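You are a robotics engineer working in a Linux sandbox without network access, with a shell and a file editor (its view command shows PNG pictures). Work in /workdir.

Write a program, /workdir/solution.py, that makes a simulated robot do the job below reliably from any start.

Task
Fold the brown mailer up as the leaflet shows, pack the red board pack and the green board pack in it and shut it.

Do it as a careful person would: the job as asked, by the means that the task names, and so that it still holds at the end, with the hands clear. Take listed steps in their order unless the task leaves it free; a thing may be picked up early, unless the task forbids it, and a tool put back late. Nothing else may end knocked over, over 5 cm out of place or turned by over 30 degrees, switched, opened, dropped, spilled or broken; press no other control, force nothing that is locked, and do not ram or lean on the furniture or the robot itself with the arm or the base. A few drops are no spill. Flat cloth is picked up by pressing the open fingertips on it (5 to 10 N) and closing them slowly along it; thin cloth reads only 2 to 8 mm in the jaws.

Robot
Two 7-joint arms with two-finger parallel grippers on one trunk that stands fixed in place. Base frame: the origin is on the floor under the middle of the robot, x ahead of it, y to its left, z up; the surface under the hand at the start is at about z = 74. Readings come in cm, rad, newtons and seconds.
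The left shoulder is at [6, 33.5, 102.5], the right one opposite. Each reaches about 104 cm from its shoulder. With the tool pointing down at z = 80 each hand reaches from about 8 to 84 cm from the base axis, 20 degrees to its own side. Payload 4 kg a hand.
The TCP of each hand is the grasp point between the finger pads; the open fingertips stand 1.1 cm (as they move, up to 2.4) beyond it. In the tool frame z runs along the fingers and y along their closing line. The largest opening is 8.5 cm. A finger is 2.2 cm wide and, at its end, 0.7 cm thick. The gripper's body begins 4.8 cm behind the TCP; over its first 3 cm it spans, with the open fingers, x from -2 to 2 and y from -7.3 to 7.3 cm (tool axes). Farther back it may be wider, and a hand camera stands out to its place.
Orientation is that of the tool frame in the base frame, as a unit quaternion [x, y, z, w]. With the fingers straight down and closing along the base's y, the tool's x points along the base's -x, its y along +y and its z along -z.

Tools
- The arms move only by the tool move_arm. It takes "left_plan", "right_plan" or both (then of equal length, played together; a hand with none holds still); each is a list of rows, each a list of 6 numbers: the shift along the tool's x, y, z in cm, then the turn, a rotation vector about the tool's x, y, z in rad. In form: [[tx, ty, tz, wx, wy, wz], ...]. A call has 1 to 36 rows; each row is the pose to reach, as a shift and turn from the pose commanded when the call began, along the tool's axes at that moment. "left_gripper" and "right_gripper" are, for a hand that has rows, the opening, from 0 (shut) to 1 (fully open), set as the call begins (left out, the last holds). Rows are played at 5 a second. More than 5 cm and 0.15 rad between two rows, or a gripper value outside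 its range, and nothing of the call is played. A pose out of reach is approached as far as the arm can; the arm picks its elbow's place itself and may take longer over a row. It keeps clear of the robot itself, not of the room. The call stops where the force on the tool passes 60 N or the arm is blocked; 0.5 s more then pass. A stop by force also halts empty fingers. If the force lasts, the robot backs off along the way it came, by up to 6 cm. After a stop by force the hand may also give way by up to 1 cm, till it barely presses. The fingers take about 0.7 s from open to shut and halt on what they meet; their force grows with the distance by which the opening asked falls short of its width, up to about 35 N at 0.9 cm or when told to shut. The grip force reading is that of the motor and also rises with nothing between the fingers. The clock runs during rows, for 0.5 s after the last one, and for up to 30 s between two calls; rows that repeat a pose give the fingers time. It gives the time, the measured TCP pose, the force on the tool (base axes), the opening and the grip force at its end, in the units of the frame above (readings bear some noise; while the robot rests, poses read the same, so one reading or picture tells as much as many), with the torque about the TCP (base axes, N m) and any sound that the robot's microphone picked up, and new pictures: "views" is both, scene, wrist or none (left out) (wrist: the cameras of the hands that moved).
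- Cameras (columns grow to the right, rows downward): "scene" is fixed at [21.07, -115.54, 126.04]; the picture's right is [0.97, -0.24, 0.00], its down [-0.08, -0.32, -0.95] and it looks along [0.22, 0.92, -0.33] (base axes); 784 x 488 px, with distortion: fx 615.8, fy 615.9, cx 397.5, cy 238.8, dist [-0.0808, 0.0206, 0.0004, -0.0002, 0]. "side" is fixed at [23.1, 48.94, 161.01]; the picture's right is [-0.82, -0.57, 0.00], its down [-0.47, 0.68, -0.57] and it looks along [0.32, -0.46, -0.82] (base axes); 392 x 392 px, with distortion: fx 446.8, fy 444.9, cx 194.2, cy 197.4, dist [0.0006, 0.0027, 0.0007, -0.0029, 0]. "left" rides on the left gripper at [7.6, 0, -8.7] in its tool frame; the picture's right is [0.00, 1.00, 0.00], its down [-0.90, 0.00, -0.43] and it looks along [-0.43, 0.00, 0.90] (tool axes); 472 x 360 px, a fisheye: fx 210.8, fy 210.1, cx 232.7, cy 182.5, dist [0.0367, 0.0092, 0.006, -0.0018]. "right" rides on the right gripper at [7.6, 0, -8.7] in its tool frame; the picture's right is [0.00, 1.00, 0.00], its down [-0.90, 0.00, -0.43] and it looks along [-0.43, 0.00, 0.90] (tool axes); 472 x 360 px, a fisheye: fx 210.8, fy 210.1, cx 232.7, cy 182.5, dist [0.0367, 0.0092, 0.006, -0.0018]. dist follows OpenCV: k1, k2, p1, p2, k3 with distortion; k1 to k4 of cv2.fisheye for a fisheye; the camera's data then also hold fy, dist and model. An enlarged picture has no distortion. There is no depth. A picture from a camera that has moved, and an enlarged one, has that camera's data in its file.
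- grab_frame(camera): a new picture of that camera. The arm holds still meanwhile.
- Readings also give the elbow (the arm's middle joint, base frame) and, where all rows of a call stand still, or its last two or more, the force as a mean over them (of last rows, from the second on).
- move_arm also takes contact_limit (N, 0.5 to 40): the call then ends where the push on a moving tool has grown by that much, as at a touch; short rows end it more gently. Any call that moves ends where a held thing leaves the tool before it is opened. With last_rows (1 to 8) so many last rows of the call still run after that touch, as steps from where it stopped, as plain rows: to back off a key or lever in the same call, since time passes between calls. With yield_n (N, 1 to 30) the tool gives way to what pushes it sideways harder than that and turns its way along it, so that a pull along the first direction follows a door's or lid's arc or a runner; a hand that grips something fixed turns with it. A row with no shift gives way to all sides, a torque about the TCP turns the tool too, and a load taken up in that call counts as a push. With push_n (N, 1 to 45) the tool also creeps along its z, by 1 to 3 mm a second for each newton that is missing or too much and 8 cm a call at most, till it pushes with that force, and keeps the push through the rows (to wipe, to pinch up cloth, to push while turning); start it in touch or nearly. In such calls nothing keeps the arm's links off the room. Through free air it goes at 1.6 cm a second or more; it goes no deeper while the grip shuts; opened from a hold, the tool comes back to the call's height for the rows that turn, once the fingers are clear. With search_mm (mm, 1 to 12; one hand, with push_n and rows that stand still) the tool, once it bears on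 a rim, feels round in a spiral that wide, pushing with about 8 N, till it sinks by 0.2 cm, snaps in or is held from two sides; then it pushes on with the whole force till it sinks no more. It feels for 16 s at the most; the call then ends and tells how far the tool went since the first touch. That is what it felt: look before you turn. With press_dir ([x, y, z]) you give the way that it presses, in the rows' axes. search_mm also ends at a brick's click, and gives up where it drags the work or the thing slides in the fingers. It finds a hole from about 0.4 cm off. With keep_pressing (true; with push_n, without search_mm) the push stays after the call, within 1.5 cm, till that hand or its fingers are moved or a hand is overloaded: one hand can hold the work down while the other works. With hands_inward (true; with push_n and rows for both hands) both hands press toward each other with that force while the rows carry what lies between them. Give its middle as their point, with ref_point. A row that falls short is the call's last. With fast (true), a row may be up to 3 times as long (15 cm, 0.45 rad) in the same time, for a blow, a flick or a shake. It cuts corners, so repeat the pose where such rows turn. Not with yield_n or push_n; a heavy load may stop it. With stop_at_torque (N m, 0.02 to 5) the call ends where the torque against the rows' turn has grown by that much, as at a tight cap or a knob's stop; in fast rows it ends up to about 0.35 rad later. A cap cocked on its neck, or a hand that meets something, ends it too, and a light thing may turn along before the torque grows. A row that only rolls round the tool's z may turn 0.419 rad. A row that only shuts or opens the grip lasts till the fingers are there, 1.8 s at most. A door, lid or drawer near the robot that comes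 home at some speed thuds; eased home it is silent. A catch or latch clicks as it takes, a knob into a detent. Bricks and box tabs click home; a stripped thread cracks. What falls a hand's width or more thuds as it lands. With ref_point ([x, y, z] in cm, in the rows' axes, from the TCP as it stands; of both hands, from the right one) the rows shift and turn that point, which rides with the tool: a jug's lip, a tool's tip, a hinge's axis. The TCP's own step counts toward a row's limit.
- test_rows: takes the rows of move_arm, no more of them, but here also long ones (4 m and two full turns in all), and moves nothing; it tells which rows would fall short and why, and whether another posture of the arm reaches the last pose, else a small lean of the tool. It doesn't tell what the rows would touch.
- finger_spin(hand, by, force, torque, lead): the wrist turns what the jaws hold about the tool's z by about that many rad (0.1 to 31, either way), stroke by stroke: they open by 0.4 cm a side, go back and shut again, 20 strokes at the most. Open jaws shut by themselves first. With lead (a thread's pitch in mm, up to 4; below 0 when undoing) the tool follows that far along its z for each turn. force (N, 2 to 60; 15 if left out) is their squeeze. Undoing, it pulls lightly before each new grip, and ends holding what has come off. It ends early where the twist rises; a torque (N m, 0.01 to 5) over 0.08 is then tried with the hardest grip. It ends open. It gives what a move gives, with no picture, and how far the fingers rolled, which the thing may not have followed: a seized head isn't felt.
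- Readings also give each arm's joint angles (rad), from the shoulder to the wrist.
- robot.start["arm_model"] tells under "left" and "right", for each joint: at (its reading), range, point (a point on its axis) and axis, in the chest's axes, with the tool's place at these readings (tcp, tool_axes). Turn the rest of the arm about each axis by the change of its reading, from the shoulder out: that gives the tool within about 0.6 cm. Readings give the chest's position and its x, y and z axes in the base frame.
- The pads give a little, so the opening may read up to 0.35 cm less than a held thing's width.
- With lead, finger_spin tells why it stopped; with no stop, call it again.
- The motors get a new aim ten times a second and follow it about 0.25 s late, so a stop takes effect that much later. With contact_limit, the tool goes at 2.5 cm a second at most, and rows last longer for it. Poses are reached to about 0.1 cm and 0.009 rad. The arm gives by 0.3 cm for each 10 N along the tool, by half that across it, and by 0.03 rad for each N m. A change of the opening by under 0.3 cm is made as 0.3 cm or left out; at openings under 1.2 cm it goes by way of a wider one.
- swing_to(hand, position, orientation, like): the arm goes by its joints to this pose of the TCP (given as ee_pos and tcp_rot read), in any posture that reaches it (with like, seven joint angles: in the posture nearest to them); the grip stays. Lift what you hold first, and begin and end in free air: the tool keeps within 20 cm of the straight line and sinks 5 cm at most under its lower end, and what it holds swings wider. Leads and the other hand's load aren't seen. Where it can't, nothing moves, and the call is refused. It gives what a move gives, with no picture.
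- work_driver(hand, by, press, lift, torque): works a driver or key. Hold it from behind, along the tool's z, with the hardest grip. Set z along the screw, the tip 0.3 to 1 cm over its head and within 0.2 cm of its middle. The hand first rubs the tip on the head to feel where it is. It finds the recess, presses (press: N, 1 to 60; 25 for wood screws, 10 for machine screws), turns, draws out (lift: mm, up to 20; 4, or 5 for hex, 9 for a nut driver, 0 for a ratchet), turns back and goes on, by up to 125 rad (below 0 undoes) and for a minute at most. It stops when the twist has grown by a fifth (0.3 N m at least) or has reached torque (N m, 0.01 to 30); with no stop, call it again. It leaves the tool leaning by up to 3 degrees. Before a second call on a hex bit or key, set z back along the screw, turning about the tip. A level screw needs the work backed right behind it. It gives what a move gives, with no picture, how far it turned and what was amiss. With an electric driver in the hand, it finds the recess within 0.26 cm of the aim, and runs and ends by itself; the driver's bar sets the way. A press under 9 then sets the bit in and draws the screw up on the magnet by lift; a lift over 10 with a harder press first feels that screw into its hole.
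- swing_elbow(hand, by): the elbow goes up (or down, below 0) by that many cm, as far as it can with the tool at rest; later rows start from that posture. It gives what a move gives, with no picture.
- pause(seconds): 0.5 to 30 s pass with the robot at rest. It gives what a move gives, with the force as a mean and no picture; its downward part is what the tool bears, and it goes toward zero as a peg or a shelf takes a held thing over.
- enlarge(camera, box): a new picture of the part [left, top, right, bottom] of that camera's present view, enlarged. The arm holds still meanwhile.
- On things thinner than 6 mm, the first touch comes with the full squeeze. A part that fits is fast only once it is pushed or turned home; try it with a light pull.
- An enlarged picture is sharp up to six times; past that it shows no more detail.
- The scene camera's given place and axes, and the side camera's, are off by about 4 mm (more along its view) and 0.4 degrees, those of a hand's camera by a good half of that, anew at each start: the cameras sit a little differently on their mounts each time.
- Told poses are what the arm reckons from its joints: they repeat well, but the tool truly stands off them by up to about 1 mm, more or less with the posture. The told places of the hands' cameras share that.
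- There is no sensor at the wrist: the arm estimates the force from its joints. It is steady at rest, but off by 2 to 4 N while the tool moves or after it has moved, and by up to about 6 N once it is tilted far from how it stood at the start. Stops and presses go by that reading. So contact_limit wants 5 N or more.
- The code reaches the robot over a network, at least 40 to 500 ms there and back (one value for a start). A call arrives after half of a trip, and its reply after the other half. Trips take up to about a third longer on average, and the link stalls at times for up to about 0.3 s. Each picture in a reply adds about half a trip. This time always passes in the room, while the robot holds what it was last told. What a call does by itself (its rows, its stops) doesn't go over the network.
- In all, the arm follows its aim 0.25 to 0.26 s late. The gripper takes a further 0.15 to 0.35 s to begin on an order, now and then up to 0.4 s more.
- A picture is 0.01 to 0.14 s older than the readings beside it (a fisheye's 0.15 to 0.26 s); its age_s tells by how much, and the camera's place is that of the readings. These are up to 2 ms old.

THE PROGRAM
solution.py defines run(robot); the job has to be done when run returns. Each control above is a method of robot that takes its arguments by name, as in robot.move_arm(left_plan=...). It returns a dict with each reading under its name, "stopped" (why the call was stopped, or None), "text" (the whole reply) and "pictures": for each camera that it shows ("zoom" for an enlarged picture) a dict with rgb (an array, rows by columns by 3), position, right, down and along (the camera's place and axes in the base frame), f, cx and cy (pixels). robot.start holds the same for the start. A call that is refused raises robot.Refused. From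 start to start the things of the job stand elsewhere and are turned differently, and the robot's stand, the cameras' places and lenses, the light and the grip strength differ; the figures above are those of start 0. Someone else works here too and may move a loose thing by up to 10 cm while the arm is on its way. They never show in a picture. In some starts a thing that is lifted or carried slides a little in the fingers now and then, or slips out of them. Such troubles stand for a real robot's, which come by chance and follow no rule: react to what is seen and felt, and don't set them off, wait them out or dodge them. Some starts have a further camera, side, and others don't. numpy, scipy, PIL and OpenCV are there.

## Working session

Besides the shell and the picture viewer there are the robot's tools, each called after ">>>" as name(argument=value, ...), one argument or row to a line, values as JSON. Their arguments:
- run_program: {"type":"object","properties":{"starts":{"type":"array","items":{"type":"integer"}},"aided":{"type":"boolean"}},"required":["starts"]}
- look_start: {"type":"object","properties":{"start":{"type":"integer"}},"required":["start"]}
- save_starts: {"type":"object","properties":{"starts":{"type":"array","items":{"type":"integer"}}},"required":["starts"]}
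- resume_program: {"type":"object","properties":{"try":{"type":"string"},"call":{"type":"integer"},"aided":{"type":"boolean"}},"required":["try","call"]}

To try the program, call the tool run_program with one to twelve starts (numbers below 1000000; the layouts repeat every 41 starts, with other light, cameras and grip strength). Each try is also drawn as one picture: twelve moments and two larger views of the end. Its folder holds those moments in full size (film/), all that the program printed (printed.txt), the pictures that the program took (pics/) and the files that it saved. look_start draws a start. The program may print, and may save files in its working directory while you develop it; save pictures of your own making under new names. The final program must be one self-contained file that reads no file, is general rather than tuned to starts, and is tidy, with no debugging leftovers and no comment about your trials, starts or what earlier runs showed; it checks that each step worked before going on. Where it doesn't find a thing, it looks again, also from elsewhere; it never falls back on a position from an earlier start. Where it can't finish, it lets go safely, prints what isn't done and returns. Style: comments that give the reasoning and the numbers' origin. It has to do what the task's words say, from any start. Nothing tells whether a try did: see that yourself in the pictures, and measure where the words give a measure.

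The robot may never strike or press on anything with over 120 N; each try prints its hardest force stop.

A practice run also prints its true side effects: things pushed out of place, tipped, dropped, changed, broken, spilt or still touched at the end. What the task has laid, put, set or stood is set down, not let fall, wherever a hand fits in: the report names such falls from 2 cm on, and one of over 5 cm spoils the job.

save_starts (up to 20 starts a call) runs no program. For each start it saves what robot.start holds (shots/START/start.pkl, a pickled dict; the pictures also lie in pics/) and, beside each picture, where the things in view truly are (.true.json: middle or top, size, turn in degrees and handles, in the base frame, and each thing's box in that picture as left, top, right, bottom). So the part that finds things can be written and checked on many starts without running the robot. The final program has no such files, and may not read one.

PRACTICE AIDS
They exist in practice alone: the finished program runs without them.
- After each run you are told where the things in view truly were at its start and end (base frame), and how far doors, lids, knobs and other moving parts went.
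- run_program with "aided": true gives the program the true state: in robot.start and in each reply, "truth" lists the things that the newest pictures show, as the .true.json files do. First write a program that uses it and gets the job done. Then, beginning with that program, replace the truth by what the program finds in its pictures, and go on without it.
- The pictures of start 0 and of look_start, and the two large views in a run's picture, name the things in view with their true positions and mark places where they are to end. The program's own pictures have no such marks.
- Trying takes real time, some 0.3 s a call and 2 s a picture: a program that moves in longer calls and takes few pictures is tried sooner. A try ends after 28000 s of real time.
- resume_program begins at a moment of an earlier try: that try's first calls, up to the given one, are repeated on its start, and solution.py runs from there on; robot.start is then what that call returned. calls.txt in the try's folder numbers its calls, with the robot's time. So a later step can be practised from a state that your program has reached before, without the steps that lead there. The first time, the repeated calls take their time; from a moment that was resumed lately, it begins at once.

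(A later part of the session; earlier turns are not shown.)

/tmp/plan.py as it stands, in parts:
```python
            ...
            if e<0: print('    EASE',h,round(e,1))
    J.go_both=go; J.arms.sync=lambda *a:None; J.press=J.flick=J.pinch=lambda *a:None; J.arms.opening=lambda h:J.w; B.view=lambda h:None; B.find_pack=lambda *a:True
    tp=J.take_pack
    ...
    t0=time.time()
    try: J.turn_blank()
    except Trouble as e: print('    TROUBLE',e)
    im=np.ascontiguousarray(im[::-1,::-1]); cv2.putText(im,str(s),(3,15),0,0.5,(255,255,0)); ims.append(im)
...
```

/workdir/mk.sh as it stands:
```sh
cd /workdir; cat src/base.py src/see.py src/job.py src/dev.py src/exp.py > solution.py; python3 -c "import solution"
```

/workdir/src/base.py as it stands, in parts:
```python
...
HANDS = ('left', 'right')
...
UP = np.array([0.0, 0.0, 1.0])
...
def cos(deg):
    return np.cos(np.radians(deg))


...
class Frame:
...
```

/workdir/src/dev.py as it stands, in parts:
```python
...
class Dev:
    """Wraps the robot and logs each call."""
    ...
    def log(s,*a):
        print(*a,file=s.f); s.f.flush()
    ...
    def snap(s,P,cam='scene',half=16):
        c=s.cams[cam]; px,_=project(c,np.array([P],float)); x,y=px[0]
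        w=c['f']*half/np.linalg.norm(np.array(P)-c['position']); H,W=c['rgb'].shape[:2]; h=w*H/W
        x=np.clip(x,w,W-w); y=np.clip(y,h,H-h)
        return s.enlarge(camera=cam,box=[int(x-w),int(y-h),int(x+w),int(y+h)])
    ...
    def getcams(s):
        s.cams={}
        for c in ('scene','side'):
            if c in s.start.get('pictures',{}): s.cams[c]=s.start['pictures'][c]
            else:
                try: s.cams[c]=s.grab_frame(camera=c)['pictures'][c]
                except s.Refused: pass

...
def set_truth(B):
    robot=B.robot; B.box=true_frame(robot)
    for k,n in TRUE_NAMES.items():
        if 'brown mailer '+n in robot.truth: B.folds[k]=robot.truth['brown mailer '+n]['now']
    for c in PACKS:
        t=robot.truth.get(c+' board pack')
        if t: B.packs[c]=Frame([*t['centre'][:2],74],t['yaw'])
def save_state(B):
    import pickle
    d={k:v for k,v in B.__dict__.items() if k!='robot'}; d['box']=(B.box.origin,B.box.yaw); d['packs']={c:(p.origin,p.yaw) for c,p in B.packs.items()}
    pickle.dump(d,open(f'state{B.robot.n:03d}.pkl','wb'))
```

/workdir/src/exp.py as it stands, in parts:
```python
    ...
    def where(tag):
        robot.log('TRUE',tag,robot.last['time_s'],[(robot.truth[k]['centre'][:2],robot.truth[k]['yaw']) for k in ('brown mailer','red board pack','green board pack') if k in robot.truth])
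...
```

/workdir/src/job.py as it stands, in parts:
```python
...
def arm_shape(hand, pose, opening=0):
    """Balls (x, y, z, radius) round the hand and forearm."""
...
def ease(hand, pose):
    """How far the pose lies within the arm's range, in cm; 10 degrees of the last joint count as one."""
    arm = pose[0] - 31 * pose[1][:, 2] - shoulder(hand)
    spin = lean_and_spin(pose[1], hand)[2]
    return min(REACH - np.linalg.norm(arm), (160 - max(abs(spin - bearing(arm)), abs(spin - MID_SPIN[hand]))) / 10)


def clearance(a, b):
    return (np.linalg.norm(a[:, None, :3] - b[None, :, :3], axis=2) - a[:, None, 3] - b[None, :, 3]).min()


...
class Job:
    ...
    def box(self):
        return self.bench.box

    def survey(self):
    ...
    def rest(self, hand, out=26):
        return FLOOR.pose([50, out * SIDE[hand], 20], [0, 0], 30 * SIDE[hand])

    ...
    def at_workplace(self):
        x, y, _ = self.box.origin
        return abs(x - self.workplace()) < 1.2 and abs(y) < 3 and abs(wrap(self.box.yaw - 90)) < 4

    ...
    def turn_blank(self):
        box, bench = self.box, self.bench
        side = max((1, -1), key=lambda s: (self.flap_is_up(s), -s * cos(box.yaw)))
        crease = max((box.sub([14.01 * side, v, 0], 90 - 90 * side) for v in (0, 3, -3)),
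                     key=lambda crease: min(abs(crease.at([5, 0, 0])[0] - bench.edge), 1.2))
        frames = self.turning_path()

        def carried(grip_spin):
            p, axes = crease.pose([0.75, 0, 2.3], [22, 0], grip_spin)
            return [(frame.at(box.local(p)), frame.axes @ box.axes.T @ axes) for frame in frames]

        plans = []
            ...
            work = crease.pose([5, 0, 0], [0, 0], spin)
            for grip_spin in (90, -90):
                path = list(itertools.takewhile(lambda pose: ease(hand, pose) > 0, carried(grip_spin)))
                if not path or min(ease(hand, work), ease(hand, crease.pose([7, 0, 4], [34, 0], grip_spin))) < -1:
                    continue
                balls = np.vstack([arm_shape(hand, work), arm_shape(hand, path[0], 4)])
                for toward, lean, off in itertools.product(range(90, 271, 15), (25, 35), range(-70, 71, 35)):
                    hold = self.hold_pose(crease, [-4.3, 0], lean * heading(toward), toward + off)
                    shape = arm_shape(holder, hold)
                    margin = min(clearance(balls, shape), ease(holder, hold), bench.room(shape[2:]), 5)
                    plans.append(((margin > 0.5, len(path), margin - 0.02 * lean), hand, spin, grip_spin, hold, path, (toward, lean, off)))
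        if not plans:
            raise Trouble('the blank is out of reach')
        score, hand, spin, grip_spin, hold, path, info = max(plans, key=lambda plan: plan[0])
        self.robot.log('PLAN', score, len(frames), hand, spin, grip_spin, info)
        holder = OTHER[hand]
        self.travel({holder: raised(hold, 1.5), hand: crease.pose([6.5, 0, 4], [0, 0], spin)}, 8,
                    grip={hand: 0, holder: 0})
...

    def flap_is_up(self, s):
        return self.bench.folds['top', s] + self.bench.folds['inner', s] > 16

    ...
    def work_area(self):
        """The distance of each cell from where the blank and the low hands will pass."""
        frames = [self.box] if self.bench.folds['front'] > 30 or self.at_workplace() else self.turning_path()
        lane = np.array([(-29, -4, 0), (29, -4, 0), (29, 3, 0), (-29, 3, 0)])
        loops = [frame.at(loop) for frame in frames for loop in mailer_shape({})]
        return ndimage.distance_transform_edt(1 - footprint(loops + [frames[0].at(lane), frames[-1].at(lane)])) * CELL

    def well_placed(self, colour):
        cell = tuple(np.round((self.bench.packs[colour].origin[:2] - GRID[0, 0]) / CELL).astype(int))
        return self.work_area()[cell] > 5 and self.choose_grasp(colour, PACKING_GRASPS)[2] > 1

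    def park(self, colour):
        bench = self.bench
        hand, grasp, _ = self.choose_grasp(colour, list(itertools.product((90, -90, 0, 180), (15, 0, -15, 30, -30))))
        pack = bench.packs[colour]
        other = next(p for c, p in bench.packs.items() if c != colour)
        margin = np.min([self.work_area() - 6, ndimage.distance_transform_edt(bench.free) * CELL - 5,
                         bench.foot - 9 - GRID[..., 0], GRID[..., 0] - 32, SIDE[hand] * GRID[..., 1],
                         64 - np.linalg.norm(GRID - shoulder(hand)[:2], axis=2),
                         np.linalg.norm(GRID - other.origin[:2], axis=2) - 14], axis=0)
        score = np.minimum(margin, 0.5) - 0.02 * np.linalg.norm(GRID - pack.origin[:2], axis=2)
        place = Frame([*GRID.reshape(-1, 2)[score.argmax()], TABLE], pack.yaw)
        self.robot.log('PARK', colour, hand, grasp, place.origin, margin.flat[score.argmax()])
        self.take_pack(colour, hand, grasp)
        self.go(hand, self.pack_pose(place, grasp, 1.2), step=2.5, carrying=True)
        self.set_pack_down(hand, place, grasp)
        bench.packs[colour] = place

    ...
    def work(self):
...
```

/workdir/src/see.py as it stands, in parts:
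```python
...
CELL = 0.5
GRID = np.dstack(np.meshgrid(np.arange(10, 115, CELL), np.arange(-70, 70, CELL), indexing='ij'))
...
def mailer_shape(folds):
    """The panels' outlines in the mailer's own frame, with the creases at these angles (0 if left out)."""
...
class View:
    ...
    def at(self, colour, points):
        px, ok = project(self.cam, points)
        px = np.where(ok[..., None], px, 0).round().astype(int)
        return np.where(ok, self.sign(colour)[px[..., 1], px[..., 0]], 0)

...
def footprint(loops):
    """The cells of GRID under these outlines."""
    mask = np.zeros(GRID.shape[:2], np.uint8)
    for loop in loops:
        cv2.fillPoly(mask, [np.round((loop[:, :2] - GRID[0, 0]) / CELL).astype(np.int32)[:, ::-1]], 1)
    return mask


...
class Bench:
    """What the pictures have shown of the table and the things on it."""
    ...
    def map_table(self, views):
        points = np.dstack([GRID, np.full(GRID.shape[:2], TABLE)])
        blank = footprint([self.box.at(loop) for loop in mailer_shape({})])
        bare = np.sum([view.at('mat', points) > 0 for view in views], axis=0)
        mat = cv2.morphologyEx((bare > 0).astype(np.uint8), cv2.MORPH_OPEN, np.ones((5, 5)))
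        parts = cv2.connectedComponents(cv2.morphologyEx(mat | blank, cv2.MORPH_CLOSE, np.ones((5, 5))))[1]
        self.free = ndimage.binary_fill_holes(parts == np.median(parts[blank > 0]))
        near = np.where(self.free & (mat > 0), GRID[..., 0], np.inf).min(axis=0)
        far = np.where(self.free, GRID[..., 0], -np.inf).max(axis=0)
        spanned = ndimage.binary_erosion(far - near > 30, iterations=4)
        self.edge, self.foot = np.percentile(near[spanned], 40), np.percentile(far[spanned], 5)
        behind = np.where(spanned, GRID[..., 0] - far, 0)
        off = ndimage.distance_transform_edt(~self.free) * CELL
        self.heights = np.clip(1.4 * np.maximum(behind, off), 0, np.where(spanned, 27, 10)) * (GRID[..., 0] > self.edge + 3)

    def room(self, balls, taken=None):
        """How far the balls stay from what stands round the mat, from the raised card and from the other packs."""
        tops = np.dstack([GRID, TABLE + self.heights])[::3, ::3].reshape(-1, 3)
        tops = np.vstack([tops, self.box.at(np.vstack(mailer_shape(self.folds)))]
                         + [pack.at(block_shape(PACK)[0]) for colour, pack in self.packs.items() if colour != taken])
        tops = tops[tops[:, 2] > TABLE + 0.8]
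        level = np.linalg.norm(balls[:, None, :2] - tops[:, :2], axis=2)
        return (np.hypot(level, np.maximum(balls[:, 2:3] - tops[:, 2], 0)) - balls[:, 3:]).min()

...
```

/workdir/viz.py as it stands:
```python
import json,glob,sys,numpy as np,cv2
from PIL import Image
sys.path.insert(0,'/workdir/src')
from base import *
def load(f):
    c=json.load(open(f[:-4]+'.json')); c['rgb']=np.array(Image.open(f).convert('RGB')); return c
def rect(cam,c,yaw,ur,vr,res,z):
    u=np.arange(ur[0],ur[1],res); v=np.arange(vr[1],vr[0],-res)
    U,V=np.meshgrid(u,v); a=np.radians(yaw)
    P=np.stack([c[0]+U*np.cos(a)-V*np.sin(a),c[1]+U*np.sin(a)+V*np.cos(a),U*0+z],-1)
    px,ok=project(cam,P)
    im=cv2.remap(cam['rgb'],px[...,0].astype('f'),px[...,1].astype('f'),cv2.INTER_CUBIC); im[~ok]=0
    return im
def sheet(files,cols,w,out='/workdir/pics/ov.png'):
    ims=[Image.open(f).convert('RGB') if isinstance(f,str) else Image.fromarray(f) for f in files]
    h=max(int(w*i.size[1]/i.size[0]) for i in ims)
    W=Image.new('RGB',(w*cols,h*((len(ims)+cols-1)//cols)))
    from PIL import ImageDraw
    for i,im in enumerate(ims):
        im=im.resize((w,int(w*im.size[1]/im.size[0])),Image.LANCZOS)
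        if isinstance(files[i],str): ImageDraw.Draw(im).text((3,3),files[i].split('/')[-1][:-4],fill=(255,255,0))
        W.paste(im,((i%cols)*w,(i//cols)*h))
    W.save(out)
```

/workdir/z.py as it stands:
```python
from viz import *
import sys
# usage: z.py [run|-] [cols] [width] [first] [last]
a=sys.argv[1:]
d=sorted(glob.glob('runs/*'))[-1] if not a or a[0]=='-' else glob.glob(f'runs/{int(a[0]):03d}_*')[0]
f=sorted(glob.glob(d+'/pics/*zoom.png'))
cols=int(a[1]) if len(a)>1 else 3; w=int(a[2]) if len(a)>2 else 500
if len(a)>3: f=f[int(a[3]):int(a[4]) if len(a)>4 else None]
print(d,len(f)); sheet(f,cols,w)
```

View /workdir/pics/ov.png

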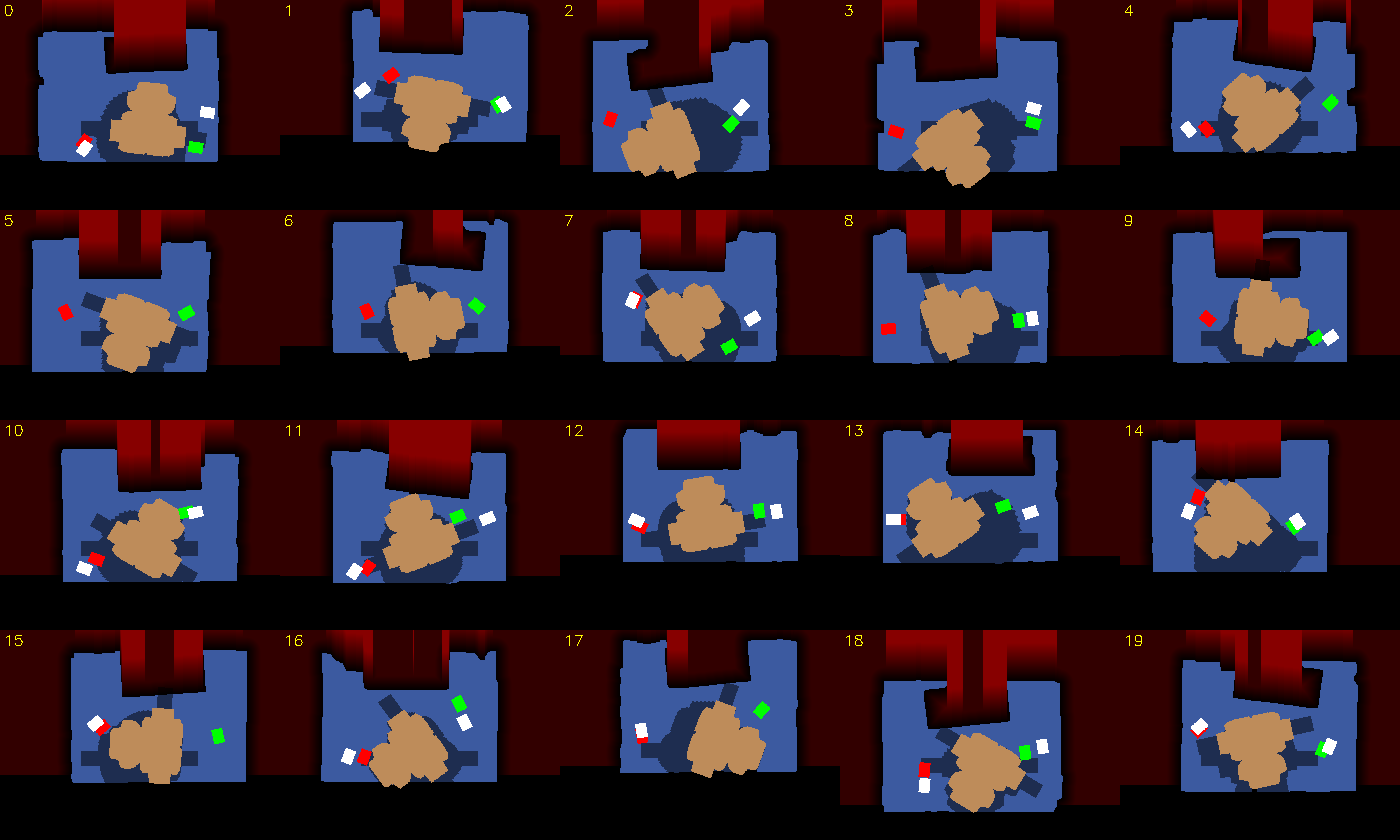

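```bash
cd /workdir && cat > /tmp/ed.py <<'E'
class Ed:
    def __init__(s,f): s.f='/workdir/src/'+f; s.s=open(s.f).read()
    def swap(s,name,new,until):
        a=s.s.index(name); b=s.s.index(until,a+5) if until else len(s.s); s.s=s.s[:a]+new+s.s[b:]; return s.w()
    def rep(s,a,b,n=1):
        assert s.s.count(a)>=1 and (n==0 or s.s.count(a)==n),(a,s.s.count(a)); s.s=s.s.replace(a,b); return s.w()
    def add(s,t): s.s+=t; return s.w()
    def w(s): open(s.f,'w').write(s.s); return s
E
cp /tmp/ed.py /workdir/ed.py; python3 - <<'E'
from ed import Ed
e=Ed('see.py')
e.swap("        self.free = ndimage.binary_fill_holes",'''        table = (parts == np.median(parts[blank > 0])).astype(np.uint8)
        self.free = cv2.morphologyEx(table, cv2.MORPH_CLOSE, np.ones((21, 21)), borderValue=0) > 0
        x = GRID[:, :1, 0]
        self.edge = np.percentile(np.where(table & mat, x, 99).min(axis=0)[table.any(axis=0)], 40)
        far = np.where(~self.free & (x > self.edge + 15), x, 999).min(axis=0)
        spanned = ndimage.binary_erosion(far > self.edge + 25, iterations=4)
        self.foot = np.percentile(far[spanned], 5)
        off = ndimage.distance_transform_edt(~self.free) * CELL
        self.heights = np.where(spanned, np.clip(1.4 * (x - far), 0, 27), np.minimum(1.4 * off, 10) * (x > self.edge))

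''',"    def room(self")
e=Ed('job.py')
e.rep("64 - np.linalg.norm(GRID - shoulder","61 - np.linalg.norm(GRID - shoulder")
e.rep("shape = arm_shape(holder, hold)\n                    margin = min(clearance(balls, shape), ease(holder, hold), bench.room(shape[2:]), 5)","shape = arm_shape(holder, hold)[4:]\n                    margin = min(clearance(balls, shape), ease(holder, hold), bench.room(shape), 5)")
e.rep("        side = max((1, -1), key=lambda s: (self.flap_is_up(s), -s * cos(box.yaw)))\n","        side = self.handle_side()\n")
e.rep("    def flap_is_up(self, s):","""    def handle_side(self):
        return max((1, -1), key=lambda s: (self.flap_is_up(s), -s * cos(self.box.yaw)))

    def flap_is_up(self, s):""")
e.swap("        lane = np.array([(-29",'''        lane = np.array([(0, -4, 0), (27, -4, 0), (27, 3, 0), (0, 3, 0)])
        loops = [frame.at(loop) for frame in frames for loop in mailer_shape({}) + [lane * [self.handle_side(), 1, 1]]]
        loops += [frames[-1].at(lane * [s, 1, 1]) for s in (1, -1)]
        return ndimage.distance_transform_edt(1 - footprint(loops)) * CELL

''',"    def well_placed")
s=open('/tmp/plan.py').read()
s=s.replace("    J.go_both=go;","    J.arms.pose={h:J.rest(h) for h in HANDS}\n    J.go_both=go;").replace("if e<0:","if e<-1.5:")
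s=s.replace("    try: J.turn_blank()\n","    try:\n      for k in range(3):\n        if not J.at_workplace(): side=J.handle_side(); J.arms.pose={h:J.rest(h) for h in HANDS}; J.turn_blank(); B.folds['inner',side]=40\n")
open('/tmp/plan.py','w').write(s)
E
sh mk.sh && python3 /tmp/plan.py | sed 's/, /,/g;s/\.0\b//g' | tr -s ' ' | tr '\n' ' ' | sed 's/ \([0-9]\+ [0-9.]\+ [0-9.]\+ [0-9.]\+ \[\)/\n\1/g'
```

```text
0 34 78.5 50 [47.8 -4.2] -96  PARK red left [-90,15] [43.5,35,74] 0.5  PARK green right [90,15] [54,-34,74] 0.5  PLAN [1,23,0.2] 36 right 180 90 [165,35,-70]  PLAN [1,22,0.2] 24 left 180 90 [165,35,-70]  PLAN [1,13,0.2] 13 left 180 -90 [195,35,70]
1 44 88 54.5 [64.9 -6.5] 79  PARK red left [90,-15] [65.5,23,74] 0.5  PLAN [1,13,0.2] 13 right 180 90 [180,35,-70]
2 29 70.5 50 [44.7 13.1] 21  PARK green right [-90,15] [61,-21,74] 0.5  PLAN [1,21,0.2] 21 right 180 90 [165,35,-70]
3 29.5 74 50 [44.7 15.9] 128  PARK green right [-90,15] [53.5,-33.5,74] 0.5  PLAN [1,17,0.2] 17 left 180 -90 [195,35,70]
4 39 80 50 [54.8 -3.5] -48  PARK red left [-90,15] [50,33.5,74] 0.5  PLAN [1,28,0.2] 31 left 180 90 [195,35,70]  EASE left -1.6  PLAN [1,14,0.2] 14 right 180 90 [165,35,-70]
5 34 80.5 50 [59.5 0.7] 69  PLAN [1,15,0.2] 15 right 180 90 [165,35,-70]
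6 43.5 85.5 54 [58.7 3.6] -169  PLAN [1,24,0.1] 26 left 180 90 [150,35,-70]  PLAN [1,13,0.2] 13 left 180 -90 [195,35,70]
7 39 84.5 50 [57.5 12.3] -146  PARK red left [90,0] [66.5,33.5,74] 0.5  PARK green right [-90,15] [44.5,-33,74] 0.5  PLAN [1,26,0.2] 29 right 180 -90 [165,35,-70]  EASE right -1.6  PLAN [1,14,0.2] 14 left 180 -90 [195,35,70]
8 38.5 83 50 [58.7 16.3] -160  PARK green right [90,15] [60.5,-26.5,74] 0.5  PLAN [1,24,0.2] 27 right 180 -90 [195,35,70]  PLAN [1,14,0.2] 14 left 180 -90 [195,35,70]
9 39 81 50 [60.8 1.3] 173  PARK green right [-90,15] [51,-33.5,74] 0.5  PLAN [1,23,0.2] 23 left 180 -90 [165,35,-70]
10 34 79 50 [50.3 -2.5] -121  PARK red left [90,15] [60.5,25,74] 0.5  PARK green right [90,15] [66,-28,74] 0.6  PLAN [1,30,0.2] 33 right 180 -90 [165,35,-70]  PLAN [1,14,0.2] 14 left 180 -90 [195,35,70]
11 33.5 76.5 50 [51.9 -0.8] -69  PARK red left [90,15] [41,32,74] 0.5  PARK green right [90,15] [65.5,-23,74] 0.6  PLAN [1,31,0.2] 34 left 180 90 [195,35,70]  PLAN [1,14,0.2] 14 right 180 90 [165,35,-70]
12 44 90 54.5 [60.6 -3.5] -80  PARK red left [90,15] [64,30.5,74] 0.5  PARK green right [-90,0] [66,-30,74] 0.9  PLAN [1,24,0.2] 36 left 180 -90 [195,35,70]  PLAN [1,23,0.2] 23 right 180 90 [195,35,70]
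13 43.5 87 54 [61. 15.8] -55  PARK red left [90,15] [65,43,74] 0.5  PARK green right [-90,15] [66,-26,74] 0.5  PLAN [1,27,0.1] 32 left 180 90 [165,35,70]  PLAN [1,16,0.2] 16 right 180 90 [165,35,-70]
14 39 85.5 50 [68.2 10.6] 47  PARK red left [-90,-15] [66,38,74] 0.7  PARK green right [-90,15] [64,-19,74] 0.5  PLAN [1,18,0.2] 18 right 180 90 [180,35,-70]
15 39 82 50 [ 56.7 -10.8] -3  PARK red left [-90,15] [65.5,25,74] 0.8  PLAN [1,25,0.1] 25 right 180 90 [210,35,70]
16 39 85 50 [56.7 0.8] 36  PARK red left [90,15] [51.5,33.5,74] 0.5  PARK green right [90,-15] [65.5,-23,74] 0.6  PLAN [1,19,0.2] 19 right 180 90 [195,35,70]
17 44 86.5 54.5 [60.1 -7. ] 160  PARK red left [90,15] [64,30.5,74] 0.5  PLAN [1,22,0.2] 22 left 180 -90 [165,35,-70]
18 24 66 46.5 [48.7 -4.5] 59  PARK red left [90,15] [45,33.5,74] 0.5  PARK green right [-90,15] [56.5,-29.5,74] 0.5  PLAN [1,16,0.2] 16 right 180 90 [165,35,-70]
19 34 77 50 [61.5 2.2] 102  PARK red left [90,15] [66,32,74] 0.5  PARK green right [90,15] [55,-33.5,74] 0.6  PLAN [1,13,0.2] 13 left 180 -90 [195,35,70] 0.2798902988433838 
```

```bash
cd /workdir && python3 - <<'E'
from ed import Ed
Ed('job.py').rep("(160 - max(abs(spin","(170 - max(abs(spin")
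E
cat > src/exp.py <<'E'
def dev_update(self,views):
    save_state(self); set_truth(self)
Bench.update=dev_update
def run(robot):
    robot=Dev(robot); robot.getcams()
    J=Job(robot); B=J.bench
    try:
        if robot.start['time_s']<1: J.survey()
        else: load_state(B)
        set_truth(B)
        J.work()
    except Trouble as e: robot.log('TROUBLE end',e)
    robot.snap(J.box.origin+3*UP,half=22)
E
cat >> src/dev.py <<'E'
def load_state(B):
    import pickle,base64,zlib
    d=pickle.loads(zlib.decompress(base64.b64decode(STATE))); B.__dict__.update(d)
    B.box=Frame(*d['box']); B.packs={c:Frame(*p) for c,p in d['packs'].items()}
E
echo "STATE=''" > src/state.py
cat > mk.sh <<'E'
cd /workdir; cat src/base.py src/see.py src/job.py src/dev.py src/state.py src/exp.py > solution.py; python3 -c "import solution"
E
cat > st <<'E'
#!/usr/bin/env python3
# st runs/NNN_startS/stateXXX.pkl : embed that state for a resume
import sys,zlib,base64
open('/workdir/src/state.py','w').write("STATE='"+base64.b64encode(zlib.compress(open(sys.argv[1],'rb').read())).decode()+"'\n")
E
chmod +x st; sed -i "s|d=sorted(glob.glob('runs/\*'))\[-1\] if not a or a\[0\]=='-' else glob.glob(f'runs/{int(a\[0\]):03d}_\*')\[0\]|d=sorted(glob.glob('runs/*'))[-1] if not a or a[0]=='-' else sorted(glob.glob('runs/*_start'+a[0][1:]))[-1] if a[0][0]=='s' else glob.glob('runs/%03d_start%s'%(int(a[0].split('_')[0]),(a[0]+'_*').split('_')[1]))[0]|" lg z.py; grep -c "a\[0\]\[0\]=='s'" lg z.py
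sed -i "s|if not tags or any(x in tag for x in tags): print(\*out,t)|if (not tags or any(x in tag for x in tags)) and (len(out)>1 or t) and name!='grab': print(*out,t)|" lg; sh mk.sh
```

```text
lg:1
z.py:1
```

>>> run_program(
  starts=[18,12],
  aided=true,
)

```text
start 18: the program ran to its end; ended at 177 s after 95 calls; force stops 0; side effects: pk box flap is still touched; picture: runs/040_start18/film.png
truly, at the start (base frame, cm): brown mailer middle [48.7, -4.5, 74.1], turned 59.0 degrees; red board pack middle [44.8, 27.5, 75.0], turned -95.0 degrees; brown mailer inside top [48.4, -4.2, 74.2], turned 59.0 degrees; green board pack middle [53.4, -22.8, 75.0], turned 98.0 degrees; brown mailer left front ear middle [49.8, -17.9, 74.1], turned to -0.0 degrees (shut 90.0, open 0.0); brown mailer left outer wall middle [43.0, -14.1, 74.1], turned to -0.0 degrees (shut 90.0, open 0.0); brown mailer left wall top middle [41.7, -16.3, 74.1], turned to 0.0 degrees (shut 90.0, open 0.0); brown mailer left inner wall middle [40.4, -18.5, 74.1], turned to 0.0 degrees (shut 90.0, open 0.0); brown mailer front wall middle [55.5, -8.5, 74.1], turned to 0.0 degrees (shut 90.0, open 0.0); brown mailer right inner wall middle [57.1, 9.6, 74.1], turned to 0.0 degrees (shut 90.0, open 0.0); brown mailer right back ear middle [47.7, 9.0, 74.1], turned to 0.0 degrees (shut 90.0, open 0.0); brown mailer right wall top middle [55.8, 7.4, 74.1], turned to 0.0 degrees (shut 90.0, open 0.0); brown mailer right outer wall middle [54.5, 5.2, 74.1], turned to -0.0 degrees (shut 90.0, open 0.0); brown mailer left back ear middle [36.4, -9.9, 74.1], turned to 0.0 degrees (shut 90.0, open 0.0); brown mailer right lid wing middle [39.9, 12.1, 74.1], turned to 0.0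 degrees (shut 90.0, open 0.0); leaflet middle [76.0, 6.5, 87.3], turned -84.0 degrees
truly, at the end (base frame, cm): brown mailer middle [46.9, 1.6, 74.8], turned 92.0 degrees; red board pack middle [45.1, 33.6, 75.0], turned -95.0 degrees; brown mailer inside top [46.5, 1.6, 74.9], turned 92.0 degrees; green board pack middle [56.7, -24.0, 75.0], turned 98.0 degrees; brown mailer tuck flap middle [23.9, 0.8, 78.8], turned to 1.8 degrees (shut 90.0, open 0.0); brown mailer right inner wall middle [46.3, 17.9, 74.8], turned to 0.1 degrees (shut 90.0, open 0.0); brown mailer right wall top middle [46.4, 15.4, 74.8], turned to 1.1 degrees (shut 90.0, open 0.0); brown mailer right outer wall middle [46.5, 12.8, 74.8], turned to -0.5 degrees (shut 90.0, open 0.0); brown mailer right front ear middle [52.9, 12.8, 76.2], turned to -11.8 degrees (shut 90.0, open 0.0); brown mailer lid middle [31.3, 1.1, 77.3], turned to 2.3 degrees (shut 90.0, open 0.0); brown mailer right lid wing middle [30.7, 10.8, 77.3], turned to 0.2 degrees (shut 90.0, open 0.0); brown mailer right back ear middle [38.8, 12.3, 75.8], turned to 0.4 degrees (shut 90.0, open 0.0); brown mailer left lid wing middle [31.4, -8.7, 77.3], turned to 0.1 degrees (shut 90.0, open 0.0); brown mailer front wall middle [52.8, 1.8, 76.4], turned to 87.2 degrees (shut 90.0, open 0.0); brown mailer back wall middle [39.0, 1.3, 75.8], turned to 2.2 degrees (shut 90.0, open 0.0); brown mailer left back ear middle [39.5, -9.7, 75.8], turned to 0.1 degrees (shut 90.0, open 0.0)
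truly, parts that move: brown mailer left front ear turns from 90 (shut) to 0 (open) degrees: -0 at the start, -27.7 to 0.1 on the way, -11.8 at the end; brown mailer left outer wall turns from 90 (shut) to 0 (open) degrees: -0 at the start, -0 to 1.1 on the way, 0.3 at the end; brown mailer left wall top turns from 90 (shut) to 0 (open) degrees: 0 at the start, 0 to 14.3 on the way, 1.3 at the end; brown mailer left inner wall turns from 90 (shut) to 0 (open) degrees: 0 at the start, 0 to 58.4 on the way, 31.6 at the end; brown mailer front wall turns from 90 (shut) to 0 (open) degrees: 0 at the start, 0 to 149.5 on the way, 87.2 at the end; brown mailer right inner wall turns from 90 (shut) to 0 (open) degrees: 0 at the start, 0 to 0.1 on the way, 0.1 at the end; brown mailer right back ear turns from 90 (shut) to 0 (open) degrees: 0 at the start, 0 to 0.4 on the way, 0.4 at the end; brown mailer right wall top turns from 90 (shut) to 0 (open) degrees: 0 at the start, 0 to 1.4 on the way, 1.1 at the end

start 12: the program ran to its end; ended at 643 s after 335 calls; force stops 0; side effects: none; picture: runs/040_start12/film.png
truly, at the start (base frame, cm): brown mailer middle [60.6, -3.5, 74.1], turned -80.0 degrees; red board pack middle [61.6, 29.8, 75.0], turned -24.0 degrees; brown mailer inside top [61.0, -3.5, 74.2], turned -80.0 degrees; green board pack middle [69.3, -29.8, 75.0], turned 99.0 degrees; brown mailer left inner wall middle [57.9, 12.6, 74.1], turned to 0.0 degrees (shut 90.0, open 0.0); brown mailer left wall top middle [58.4, 10.1, 74.1], turned to 0.0 degrees (shut 90.0, open 0.0); brown mailer left front ear middle [51.1, 6.0, 74.1], turned to -0.0 degrees (shut 90.0, open 0.0); brown mailer left outer wall middle [58.8,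 7.5, 74.1], turned to -0.0 degrees (shut 90.0, open 0.0); brown mailer left back ear middle [66.5, 8.6, 74.1], turned to 0.0 degrees (shut 90.0, open 0.0); brown mailer right front ear middle [54.8, -15.7, 74.1], turned to -0.0 degrees (shut 90.0, open 0.0); brown mailer right inner wall middle [63.4, -19.6, 74.1], turned to 0.0 degrees (shut 90.0, open 0.0); brown mailer right wall top middle [62.9, -17.1, 74.1], turned to 0.0 degrees (shut 90.0, open 0.0); brown mailer front wall middle [52.8, -4.8, 74.1], turned to 0.0 degrees (shut 90.0, open 0.0); brown mailer right outer wall middle [62.5, -14.6, 74.1], turned to -0.0 degrees (shut 90.0, open 0.0); brown mailer left lid wing middle [74.9, 8.7, 74.1], turned to 0.0 degrees (shut 90.0, open 0.0); brown mailer back wall middle [68.5, -2.2, 74.1], turned to -0.0 degrees (shut 90.0, open 0.0)
truly, at the end (base frame, cm): brown mailer middle [55.1, 1.6, 74.1], turned 91.0 degrees; red board pack middle [55.3, 5.3, 75.2], turned -89.0 degrees; brown mailer inside top [54.7, 1.6, 74.2], turned 91.0 degrees; green board pack middle [55.4, -1.7, 75.2], turned 91.0 degrees; brown mailer right wall top middle [55.0, 10.2, 78.8], turned to 91.5 degrees (shut 90.0, open 0.0); brown mailer right back ear middle [51.9, 10.2, 76.2], turned to 89.5 degrees (shut 90.0, open 0.0); brown mailer right outer wall middle [55.0, 10.4, 76.5], turned to 89.5 degrees (shut 90.0, open 0.0); brown mailer right lid wing middle [55.2, 9.7, 76.9], turned to 87.3 degrees (shut 90.0, open 0.0); brown mailer right inner wall middle [55.0, 10.0, 76.5], turned to 88.9 degrees (shut 90.0, open 0.0); brown mailer left wall top middle [55.2, -7.0, 78.8], turned to 90.6 degrees (shut 90.0, open 0.0); brown mailer right front ear middle [58.2, 10.2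, 76.3], turned to 89.5 degrees (shut 90.0, open 0.0); brown mailer left back ear middle [52.1, -7.1, 76.2], turned to 89.5 degrees (shut 90.0, open 0.0); brown mailer left outer wall middle [55.2, -7.3, 76.5], turned to 89.4 degrees (shut 90.0, open 0.0); brown mailer left lid wing middle [55.4, -6.5, 76.9], turned to 87.9 degrees (shut 90.0, open 0.0); brown mailer left inner wall middle [55.2, -6.8, 76.5], turned to 89.3 degrees (shut 90.0, open 0.0); brown mailer left front ear middle [58.4, -7.0, 76.3], turned to 89.5 degrees (shut 90.0, open 0.0)
truly, parts that move: brown mailer left inner wall turns from 90 (shut) to 0 (open) degrees: 0 at the start, -23.2 to 102.7 on the way, 89.3 at the end; brown mailer left wall top turns from 90 (shut) to 0 (open) degrees: 0 at the start, 0 to 129.8 on the way, 90.6 at the end; brown mailer left front ear turns from 90 (shut) to 0 (open) degrees: -0 at the start, -27.7 to 155.8 on the way, 89.5 at the end; brown mailer left outer wall turns from 90 (shut) to 0 (open) degrees: -0 at the start, -0 to 90.5 on the way, 89.4 at the end; brown mailer left back ear turns from 90 (shut) to 0 (open) degrees: 0 at the start, -20.5 to 153.2 on the way, 89.5 at the end; brown mailer right front ear turns from 90 (shut) to 0 (open) degrees: -0 at the start, -27.7 to 157.7 on the way, 89.5 at the end; brown mailer right inner wall turns from 90 (shut) to 0 (open) degrees: 0 at the start, -26.1 to 105 on the way, 88.9 at the end; brown mailer right wall top turns from 90 (shut) to 0 (open) degrees: 0 at the start, 0 to 133.5 on the way, 91.5 at the end
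```

```bash
cd /workdir; for s in 18 12; do echo == $s; grep -E '^(TROUBLE|PLAN|PARK)' $(ls -d runs/*_start$s | tail -1)/log.txt | cut -c1-200; done
```

```text
== 18
PARK red left (90, 15) [45.  33.5 74. ] 0.5
PARK green right (-90, 15) [ 56.5 -24.   74. ] 0.5
PLAN (np.True_, 16, np.float64(0.19678213000466915)) 16 right 180 90 (165, 35, -70)
TROUBLE back wall short
TROUBLE end short
== 12
PARK red left (90, 15) [64.  30.5 74. ] 0.5192024052026492
PARK green right (-90, 0) [ 66. -30.  74.] 0.8980033609531404
PLAN (np.True_, 31, np.float64(0.1967821300046656)) 36 left 180 90 (195, 35, 70)
PLAN (np.True_, 16, np.float64(0.1967821300046656)) 16 right 180 90 (165, 35, -70)
```

```bash
cd /workdir && ls -l --time-style=full-iso runs/040_start1[28]/{solution.py,log.txt,film.png} runs/040_start1[28]/state0[0-4]* | awk '{print $7,$9}'; ./lg s18 x back | tail -12 | cut -c1-420; tail -3 runs/040_start18/log.txt | cut -c1-90,230-600;  ./lg s12 | tr '\n' ';' | cut -c1-9000
```

```text
00:00:00.000000000 runs/040_start12/film.png
12:18:42.577708142 runs/040_start12/log.txt
11:59:25.589076026 runs/040_start12/solution.py
12:00:21.171003416 runs/040_start12/state026.pkl
12:00:39.097293057 runs/040_start12/state040.pkl
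00:00:00.000000000 runs/040_start18/film.png
12:03:54.927859221 runs/040_start18/log.txt
11:59:26.766285331 runs/040_start18/solution.py
12:00:23.431812088 runs/040_start18/state026.pkl
12:00:43.661321302 runs/040_start18/state040.pkl
84 BACK_W L:[47.8,16.0,85.9]o0.0 R:[22.0,1.2,85.8]o0.0 
85 L:[47.4,14.6,78.2]f[-2,2,1] R:[18.0,5.2,77.6] 
86 L:[47.4,14.5,76.8]f[-3,2,8] R:f[-1,1,3] 
87 L:f[-5,4,20] 
88 R:[18.9,5.1,74.3]f[-7,1,2] 
89 R:[19.9,5.1,78.6]f[-2,2,2] [46.1,1.0] y91 B8 L8 T2 right hand out of reach, approached as far as the arm can: row 3 (row 3: the arm would meet the robot's body; short by 0.8 cm and 0.035 rad)
TROUBLE back wall short
90 R:[19.8,5.1,78.6]o0.77 
91 R:[19.9,5.1,78.6] right hand out of reach, approached as far as the arm can: row 1 (row 1: the arm would meet the robot's body; short by 1.5 cm and 0.0 rad)
92 L:[47.4,14.5,76.9]f[-1,1,3]o0.77 R:[19.9,5.1,78.5] [46.2,1.0] y91 
93 L:[47.4,18.0,80.8] [46.8,1.6,74.8] y92 t7 B2 L2 
TROUBLE end short
93 move back_w L[47.4,18.0,80.8] f[-2,1,1] o0.8 R[19.9,5.1,78.5] f[-1,2,3] o0.8 | [46.8,1.
94 move look L[47.4,17.9,82.5] f[-2,2,1] o0.8 R[19.9,5.1,78.5] f[-1,2,3] o0.8 | [46.9,1.6,e arm would meet the robot's body; short by 3.2 cm and 0.0 rad)
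TROUBLE end short
0 star  L:o8.52 R:o8.52 [60.6,-3.5] y-80 ;1 swin ;2 swin ;7 R:f[3,-1,-1] ;10 L:f[-1,0,-3] ;calibrate [60.64, -3.53, 279.45, 0.09, -0.04, 0.23, 0.02, -0.09, 0.02, 0.05, -0.03, -0.08, 0.15, -0.05, 0.28] 0.8853919239904988;pack red [61.68, 29.82, 155.13] 0.78;pack green [69.11, -29.54, 98.66] 0.94;PARK red left (90, 15) [64.  30.5 74. ] 0.5192024052026492;14 PARK L:o7.52 ;pack red [61.59, 29.67, 155.52] 0.79;17 L:o5.0 ;21 L:o5.64 ;23 LOOK ;24 L:o8.52 R:f[0,-2,-1] ;27 R:f[3,-1,1] ;PARK green right (-90, 0) [ 66. -30.  74.] 0.8980033609531404;28 PARK R:o7.52 ;pack green [69.34, -29.73, 99.15] 0.86;31 R:o5.0 ;32 R:f[1,-1,-2] ;35 R:f[3,-1,2]o5.64 ;36 R:f[1,-1,-1] ;37 LOOK ;38 L:f[2,-1,-2] R:o8.52 ;PLAN (np.True_, 31, np.float64(0.1967821300046656)) 36 left 180 90 (195, 35, 70);42 TURN_B L:o0.0 R:o0.0 ;43 R:f[0,-1,6] ;44 R:f[-4,-5,16] ;46 L:f[0,0,2] [60.7,-3.5] y-80 ;47 L:f[-2,7,2] ;49 lt8 li9 ;50 L:f[0,1,-3] lt13 li50 ;51 L:f[0,-2,-1] lt0 li21 ;52 L:o4.0 ;53 L:f[0,1,-1] ;54 lt2 li25 ;55 L:o1.2 lt11 li45 ;56 lt13 li50 ;57 L:o0.2 lt15 li53 ;58 R:f[1,-1,-1] [60.7,-3.7] y-80 lt12 li55 ;59 [60.5,-4.7] y29 li57 ;60 [59.1,-2.8] y56 lt10 ;61 L:f[-1,-2,-2]o3.48 [59.6,-2.0] y57 lt3 li31 ;63 LOOK ;64 L:f[2,0,-2]o8.52 R:o8.52 ;PLAN (np.True_, 16, np.float64(0.1967821300046656)) 16 right 180 90 (165, 35, -70);68 TURN_B L:o0.0 R:o0.0 ;69 L:f[1,0,2] ;70 L:f[-3,6,15] ;71 L:f[-4,6,18] ;72 R:o4.0 ;73 R:f[4,-2,-1] ;75 R:o1.2 lt8 li46 ;76 R:f[0,-3,-2] lt10 li51 ;77 R:o0.2 lt12 li56 ;78 L:f[1,0,-3] [59.6,-1.9] y57 ;79 R:f[1,-1,1] [54.5,0.1] y90 lt10 ;80 R:o3.48 [54.3,1.6] y91 lt3 li31 ;82 LOOK ;83 L:o8.52 R:o8.52 ;87 FRONT_ L:o0.0 R:f[4,-1,-1]o0.0 ;88 R:f[1,-2,5] ;89 R:f[-3,-6,19] ;91 L:f[0,0,2] ;92 L:f[10,-1,-1] ;93 F25 ;94 L:f[6,1,4] F56 ;95 L:f[2,0,-1] F24 ;96 L:f[5,1,7] F144 lfe-10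 rfe-10 ;97 paus F149 lfe-28 rfe-28 ;98 L:f[0,0,-2] F87 lfe-12 rfe-12 ;99 LOOK L:f[3,1,0] R:f[2,1,-1] ;100 L:o8.52 R:o8.52 ;104 BACK_W L:o0.0 R:o0.0 ;105 R:f[3,-2,0] ;106 L:f[0,-1,6] ;107 L:f[-6,1,21] ;108 R:f[-2,-2,-2] [54.4,1.6] y91 ;109 L:f[-3,1,20] R:f[2,0,-3] [54.5,1.6] y92 B20 L14 T4 ;110 R:f[5,-1,-3] B61 L10 ;111 R:f[2,1,-2] B68 L0 T1 ;112 R:f[-5,-4,8] B145 lbe-4 rbe-7 ;113 paus R:f[-2,-2,4] B149 lbe-20 rbe-20 ;114 R:f[4,-1,-2] B87 lbe-7 rbe-7 ;115 L:f[2,1,-1] ;116 LOOK L:f[1,-2,-3] ;118 L:f[0,0,0]o8.52 R:f[1,0,-1]o8.52 ;122 EARS L:o0.0 R:f[4,-1,-2]o0.0 ;123 L:f[-2,-1,3] ;124 L:f[-6,2,18] ;126 R:f[1,-2,0] [54.6,1.6] y92 B81 lbe153 ;127 R:f[0,1,-2] [54.6,1.6] y91 lbe86 ;128 R:f[-1,-1,2] B92 ;129 R:f[1,1,-1] B87 ;132 R:f[1,-2,-1] F81 lfe156 ;133 L:f[-3,0,17] lfe88 ;134 R:f[3,0,5] F92 ;135 R:f[1,0,-1] F87 ;136 LOOK L:f[0,1,0] ;137 L:o8.52 R:o8.52 ;141 EARS L:o0.0 R:o0.0 ;142 R:f[0,-1,6] ;143 R:f[-4,-4,18] ;145 B81 rbe153 ;146 rbe86 ;147 B92 ;148 L:f[0,-1,-4] B87 ;149 L:f[2,-1,-1] [54.6,1.6] y92 ;151 [54.7,1.6] y92 F82 rfe158 ;152 rfe89 ;153 L:f[2,2,3] F91 ;154 L:f[1,0,0] F88 ;155 LOOK R:f[2,-1,-1] ;156 L:o8.52 R:o8.52 ;160 SIDE_W R:o0.0 ;161 R:f[0,-1,6] ;162 R:f[-6,-5,26] ;163 L:o0.0 ;165 L:f[-2,0,6] ;166 L:f[2,7,1] ;167 L:f[0,10,2] ;168 rt9 ri10 ;169 L:f[0,9,9] rt4 ri48 ;170 L:f[1,-1,-1] rt1 ri20 ;171 L:o4.0 ;172 L:f[0,0,3] ;173 L:f[2,2,0] ri25 ;174 L:f[2,-2,-2]o1.24 ro8 rt7 ri34 ;175 L:f[0,1,-2] [54.8,1.7] y92 rt14 ri64 ;176 L:o0.2 ri74 ;177 L:f[-8,13,15] [54.8,1.6] y92 F90 rfe104 rt128 ri-21 ;178 paus L:f[-8,13,12] R:f[-3,-4,24] rfe106 rt134 ri-26 ;179 L:f[3,1,-2] F87 rfe89 ro31 rt86 ri-2 ;180 L:f[3,3,1] ro71 rt62 ri-18 ;181 L:f[6,3,0] ro42 rt80 ri-10 ;182 L:f[1,1,-2]o1.28 ro36 rt77 ri-4 ;184 L:o4.28 ;185 rbe89 ro84 ri5 ;186 [54.9,1.6] y92 ro87 rt94 ri23 ;187 L:o3.52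 [54.9,1.7] y92 ro89 rt100 ri32 ;188 L:f[1,-1,2]o2.72 ri52 ;189 L:o2.08 ri61 ;190 L:o1.32 rt79 ri93 ;191 L:f[2,-1,-4]o0.64 rt75 ri105 ;192 L:f[0,1,2] ;193 L:o2.52 rt90 ri89 heard: click, click;195 LOOK R:f[1,-1,-1] ;196 L:f[2,0,-2]o8.52 R:o8.52 ;200 SIDE_W L:o0.0 ;201 L:f[0,1,3] ;202 L:f[-9,5,27] ;203 R:o0.0 ;204 R:o4.0 ;207 R:o1.2 [54.9,1.6] y92 lo5 lt6 li42 ;208 lo9 lt13 li66 ;209 R:o0.2 lt15 li72 ;210 L:f[-6,5,26] R:f[-4,-14,17] [55.0,1.6] y92 F90 lfe101 lt124 li-18 ;211 paus [55.0,1.7] y92 lt130 li-23 ;212 R:f[3,-2,0] lfe88 lo32 lt86 li-2 ;213 lbe88 lo73 lt61 li-18 ;214 lbe86 lo42 lt80 li-10 ;215 R:f[0,-1,-1]o1.28 lo36 lt75 li-4 ;217 R:o4.28 ;218 [55.0,1.6] y92 lbe89 lo83 li5 ;219 [55.1,1.6] y92 lo87 lt94 li22 ;220 R:f[2,-2,2]o3.52 lfe90 lo89 lt100 li32 ;221 R:o2.56 li54 ;222 L:f[0,2,2] R:o1.96 lt80 li91 stopped in row 2 (right hand): the held thing left the tool;223 L:f[-3,5,27] ;224 R:o1.32 ;225 R:f[5,0,-4]o0.64 [55.1,1.6] y91 lt78 li103 ;226 R:f[0,-2,3] ;227 R:o2.52 B89 lt89 li90 heard: click, click;228 R:f[3,-2,-1] ;229 LOOK L:f[1,1,0] ;230 L:o8.52 R:f[0,-2,0]o8.52 ;234 LID_FL R:o2.36 ;235 R:f[3,-1,1] ;236 R:o0.64 ;237 L:o4.52 ;239 L:o0.68 ;240 L:o0.52 [55.1,1.5,74.2] y91 t1 rw107 ;241 L-2 rw113 ;242 [55.1,1.5] y91 L-0 rw61 ;243 L:o2.6 ;244 L:f[2,-2,0] ;246 L:f[-1,9,6] R:f[2,-4,-1] [55.0,1.4,74.5] y92 t2 T-2 lt91 rw133 ;247 L:f[1,3,-2]o1.28 [55.0,1.3,74.4] y92 t2 rw151 stopped in row 7 (left hand): the held thing left the tool;248 L:f[0,8,2] [55.1,1.2,74.4] y92 t2 ;249 L:o2.6 R:f[2,-7,0] L2 T-4 rw136 ;250 L:f[0,0,-1] R:f[0,-2,0] [55.1,1.6] y91 L-1 T0 rw86 ;251 R:o2.24 ;253 LOOK L:f[0,-3,-1] ;254 L:f[1,0,-2]o8.52 R:o8.52 ;258 LID_FL L:o2.36 ;260 L:o0.64 ;261 R:o4.52 ;262 R:f[3,-1,1] [55.0,1.6] y91 ;263 R:o0.68 ;264 R:o0.2 [55.1,1.6] y91 lw112 ;265 L:f[-1,0,1] T-3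 lw120 ;266 R:f[0,2,1] T-1 lw62 ;267 R:o2.6 ;268 R:f[0,-1,0] ;270 L:f[0,5,-1] R:f[2,-9,4] [55.0,1.7,74.4] y90 t2 L1 rt92 lw134 ;271 R:o1.36 [55.0,1.9,74.3] y90 t2 T-4 lw152 ;272 R:o2.64 T-1 lw137 ;273 L:f[1,0,-3] R:f[1,0,-1] [55.1,1.6] y91 L-1 T1 lw87 ;274 R:o7.0 ;277 R:o0.64 ;278 R:f[0,1,4]o0.44 [55.0,1.6] y90 B86 L-15 T93 ;279 L:f[0,1,0] R:f[0,1,1]o0.52 [55.1,1.6] y91 B90 L5 T55 ;280 R:o3.52 L0 T50 ;282 L:o2.24 ;284 LOOK ;285 L:f[0,1,-3]o8.52 R:o8.52 ;288 R:f[0,-2,2] ;289 PACK L:f[0,0,0]o7.52 ;pack red [64.12, 30.49, 156.06] 0.88;291 L:f[3,0,-1] ;292 L:o5.0 ;294 L:f[2,-1,-4] ;295 L:f[2,1,0] ;296 L:o5.64 ;299 LOOK R:f[1,-3,-2] ;300 L:o8.52 ;304 PACK R:o7.52 ;pack green [66.02, -30.07, 99.07] 0.87;306 R:f[1,0,0] ;307 R:o5.0 ;311 R:o5.64 ;313 R:f[-2,0,-2] ;314 LOOK R:f[3,-2,0] ;315 R:o8.52 ;318 R:f[2,1,-1] ;319 CLOSE R:f[1,-2,0]o0.0 ;320 R:f[1,-2,4] ;321 R:f[-1,-2,11] ;322 L:f[-1,1,-1]o5.04 ;324 L:f[2,1,2] L59 T108 ;325 L:o5.12 L71 ;326 L:f[2,0,-1] L80 T98 ;327 L:f[2,-1,2] L91 T88 ;328 L:f[1,-1,-1] ;329 R:f[1,-1,-1] ;330 LOOK ;331 L:o8.52 R:o8.52 ;
```

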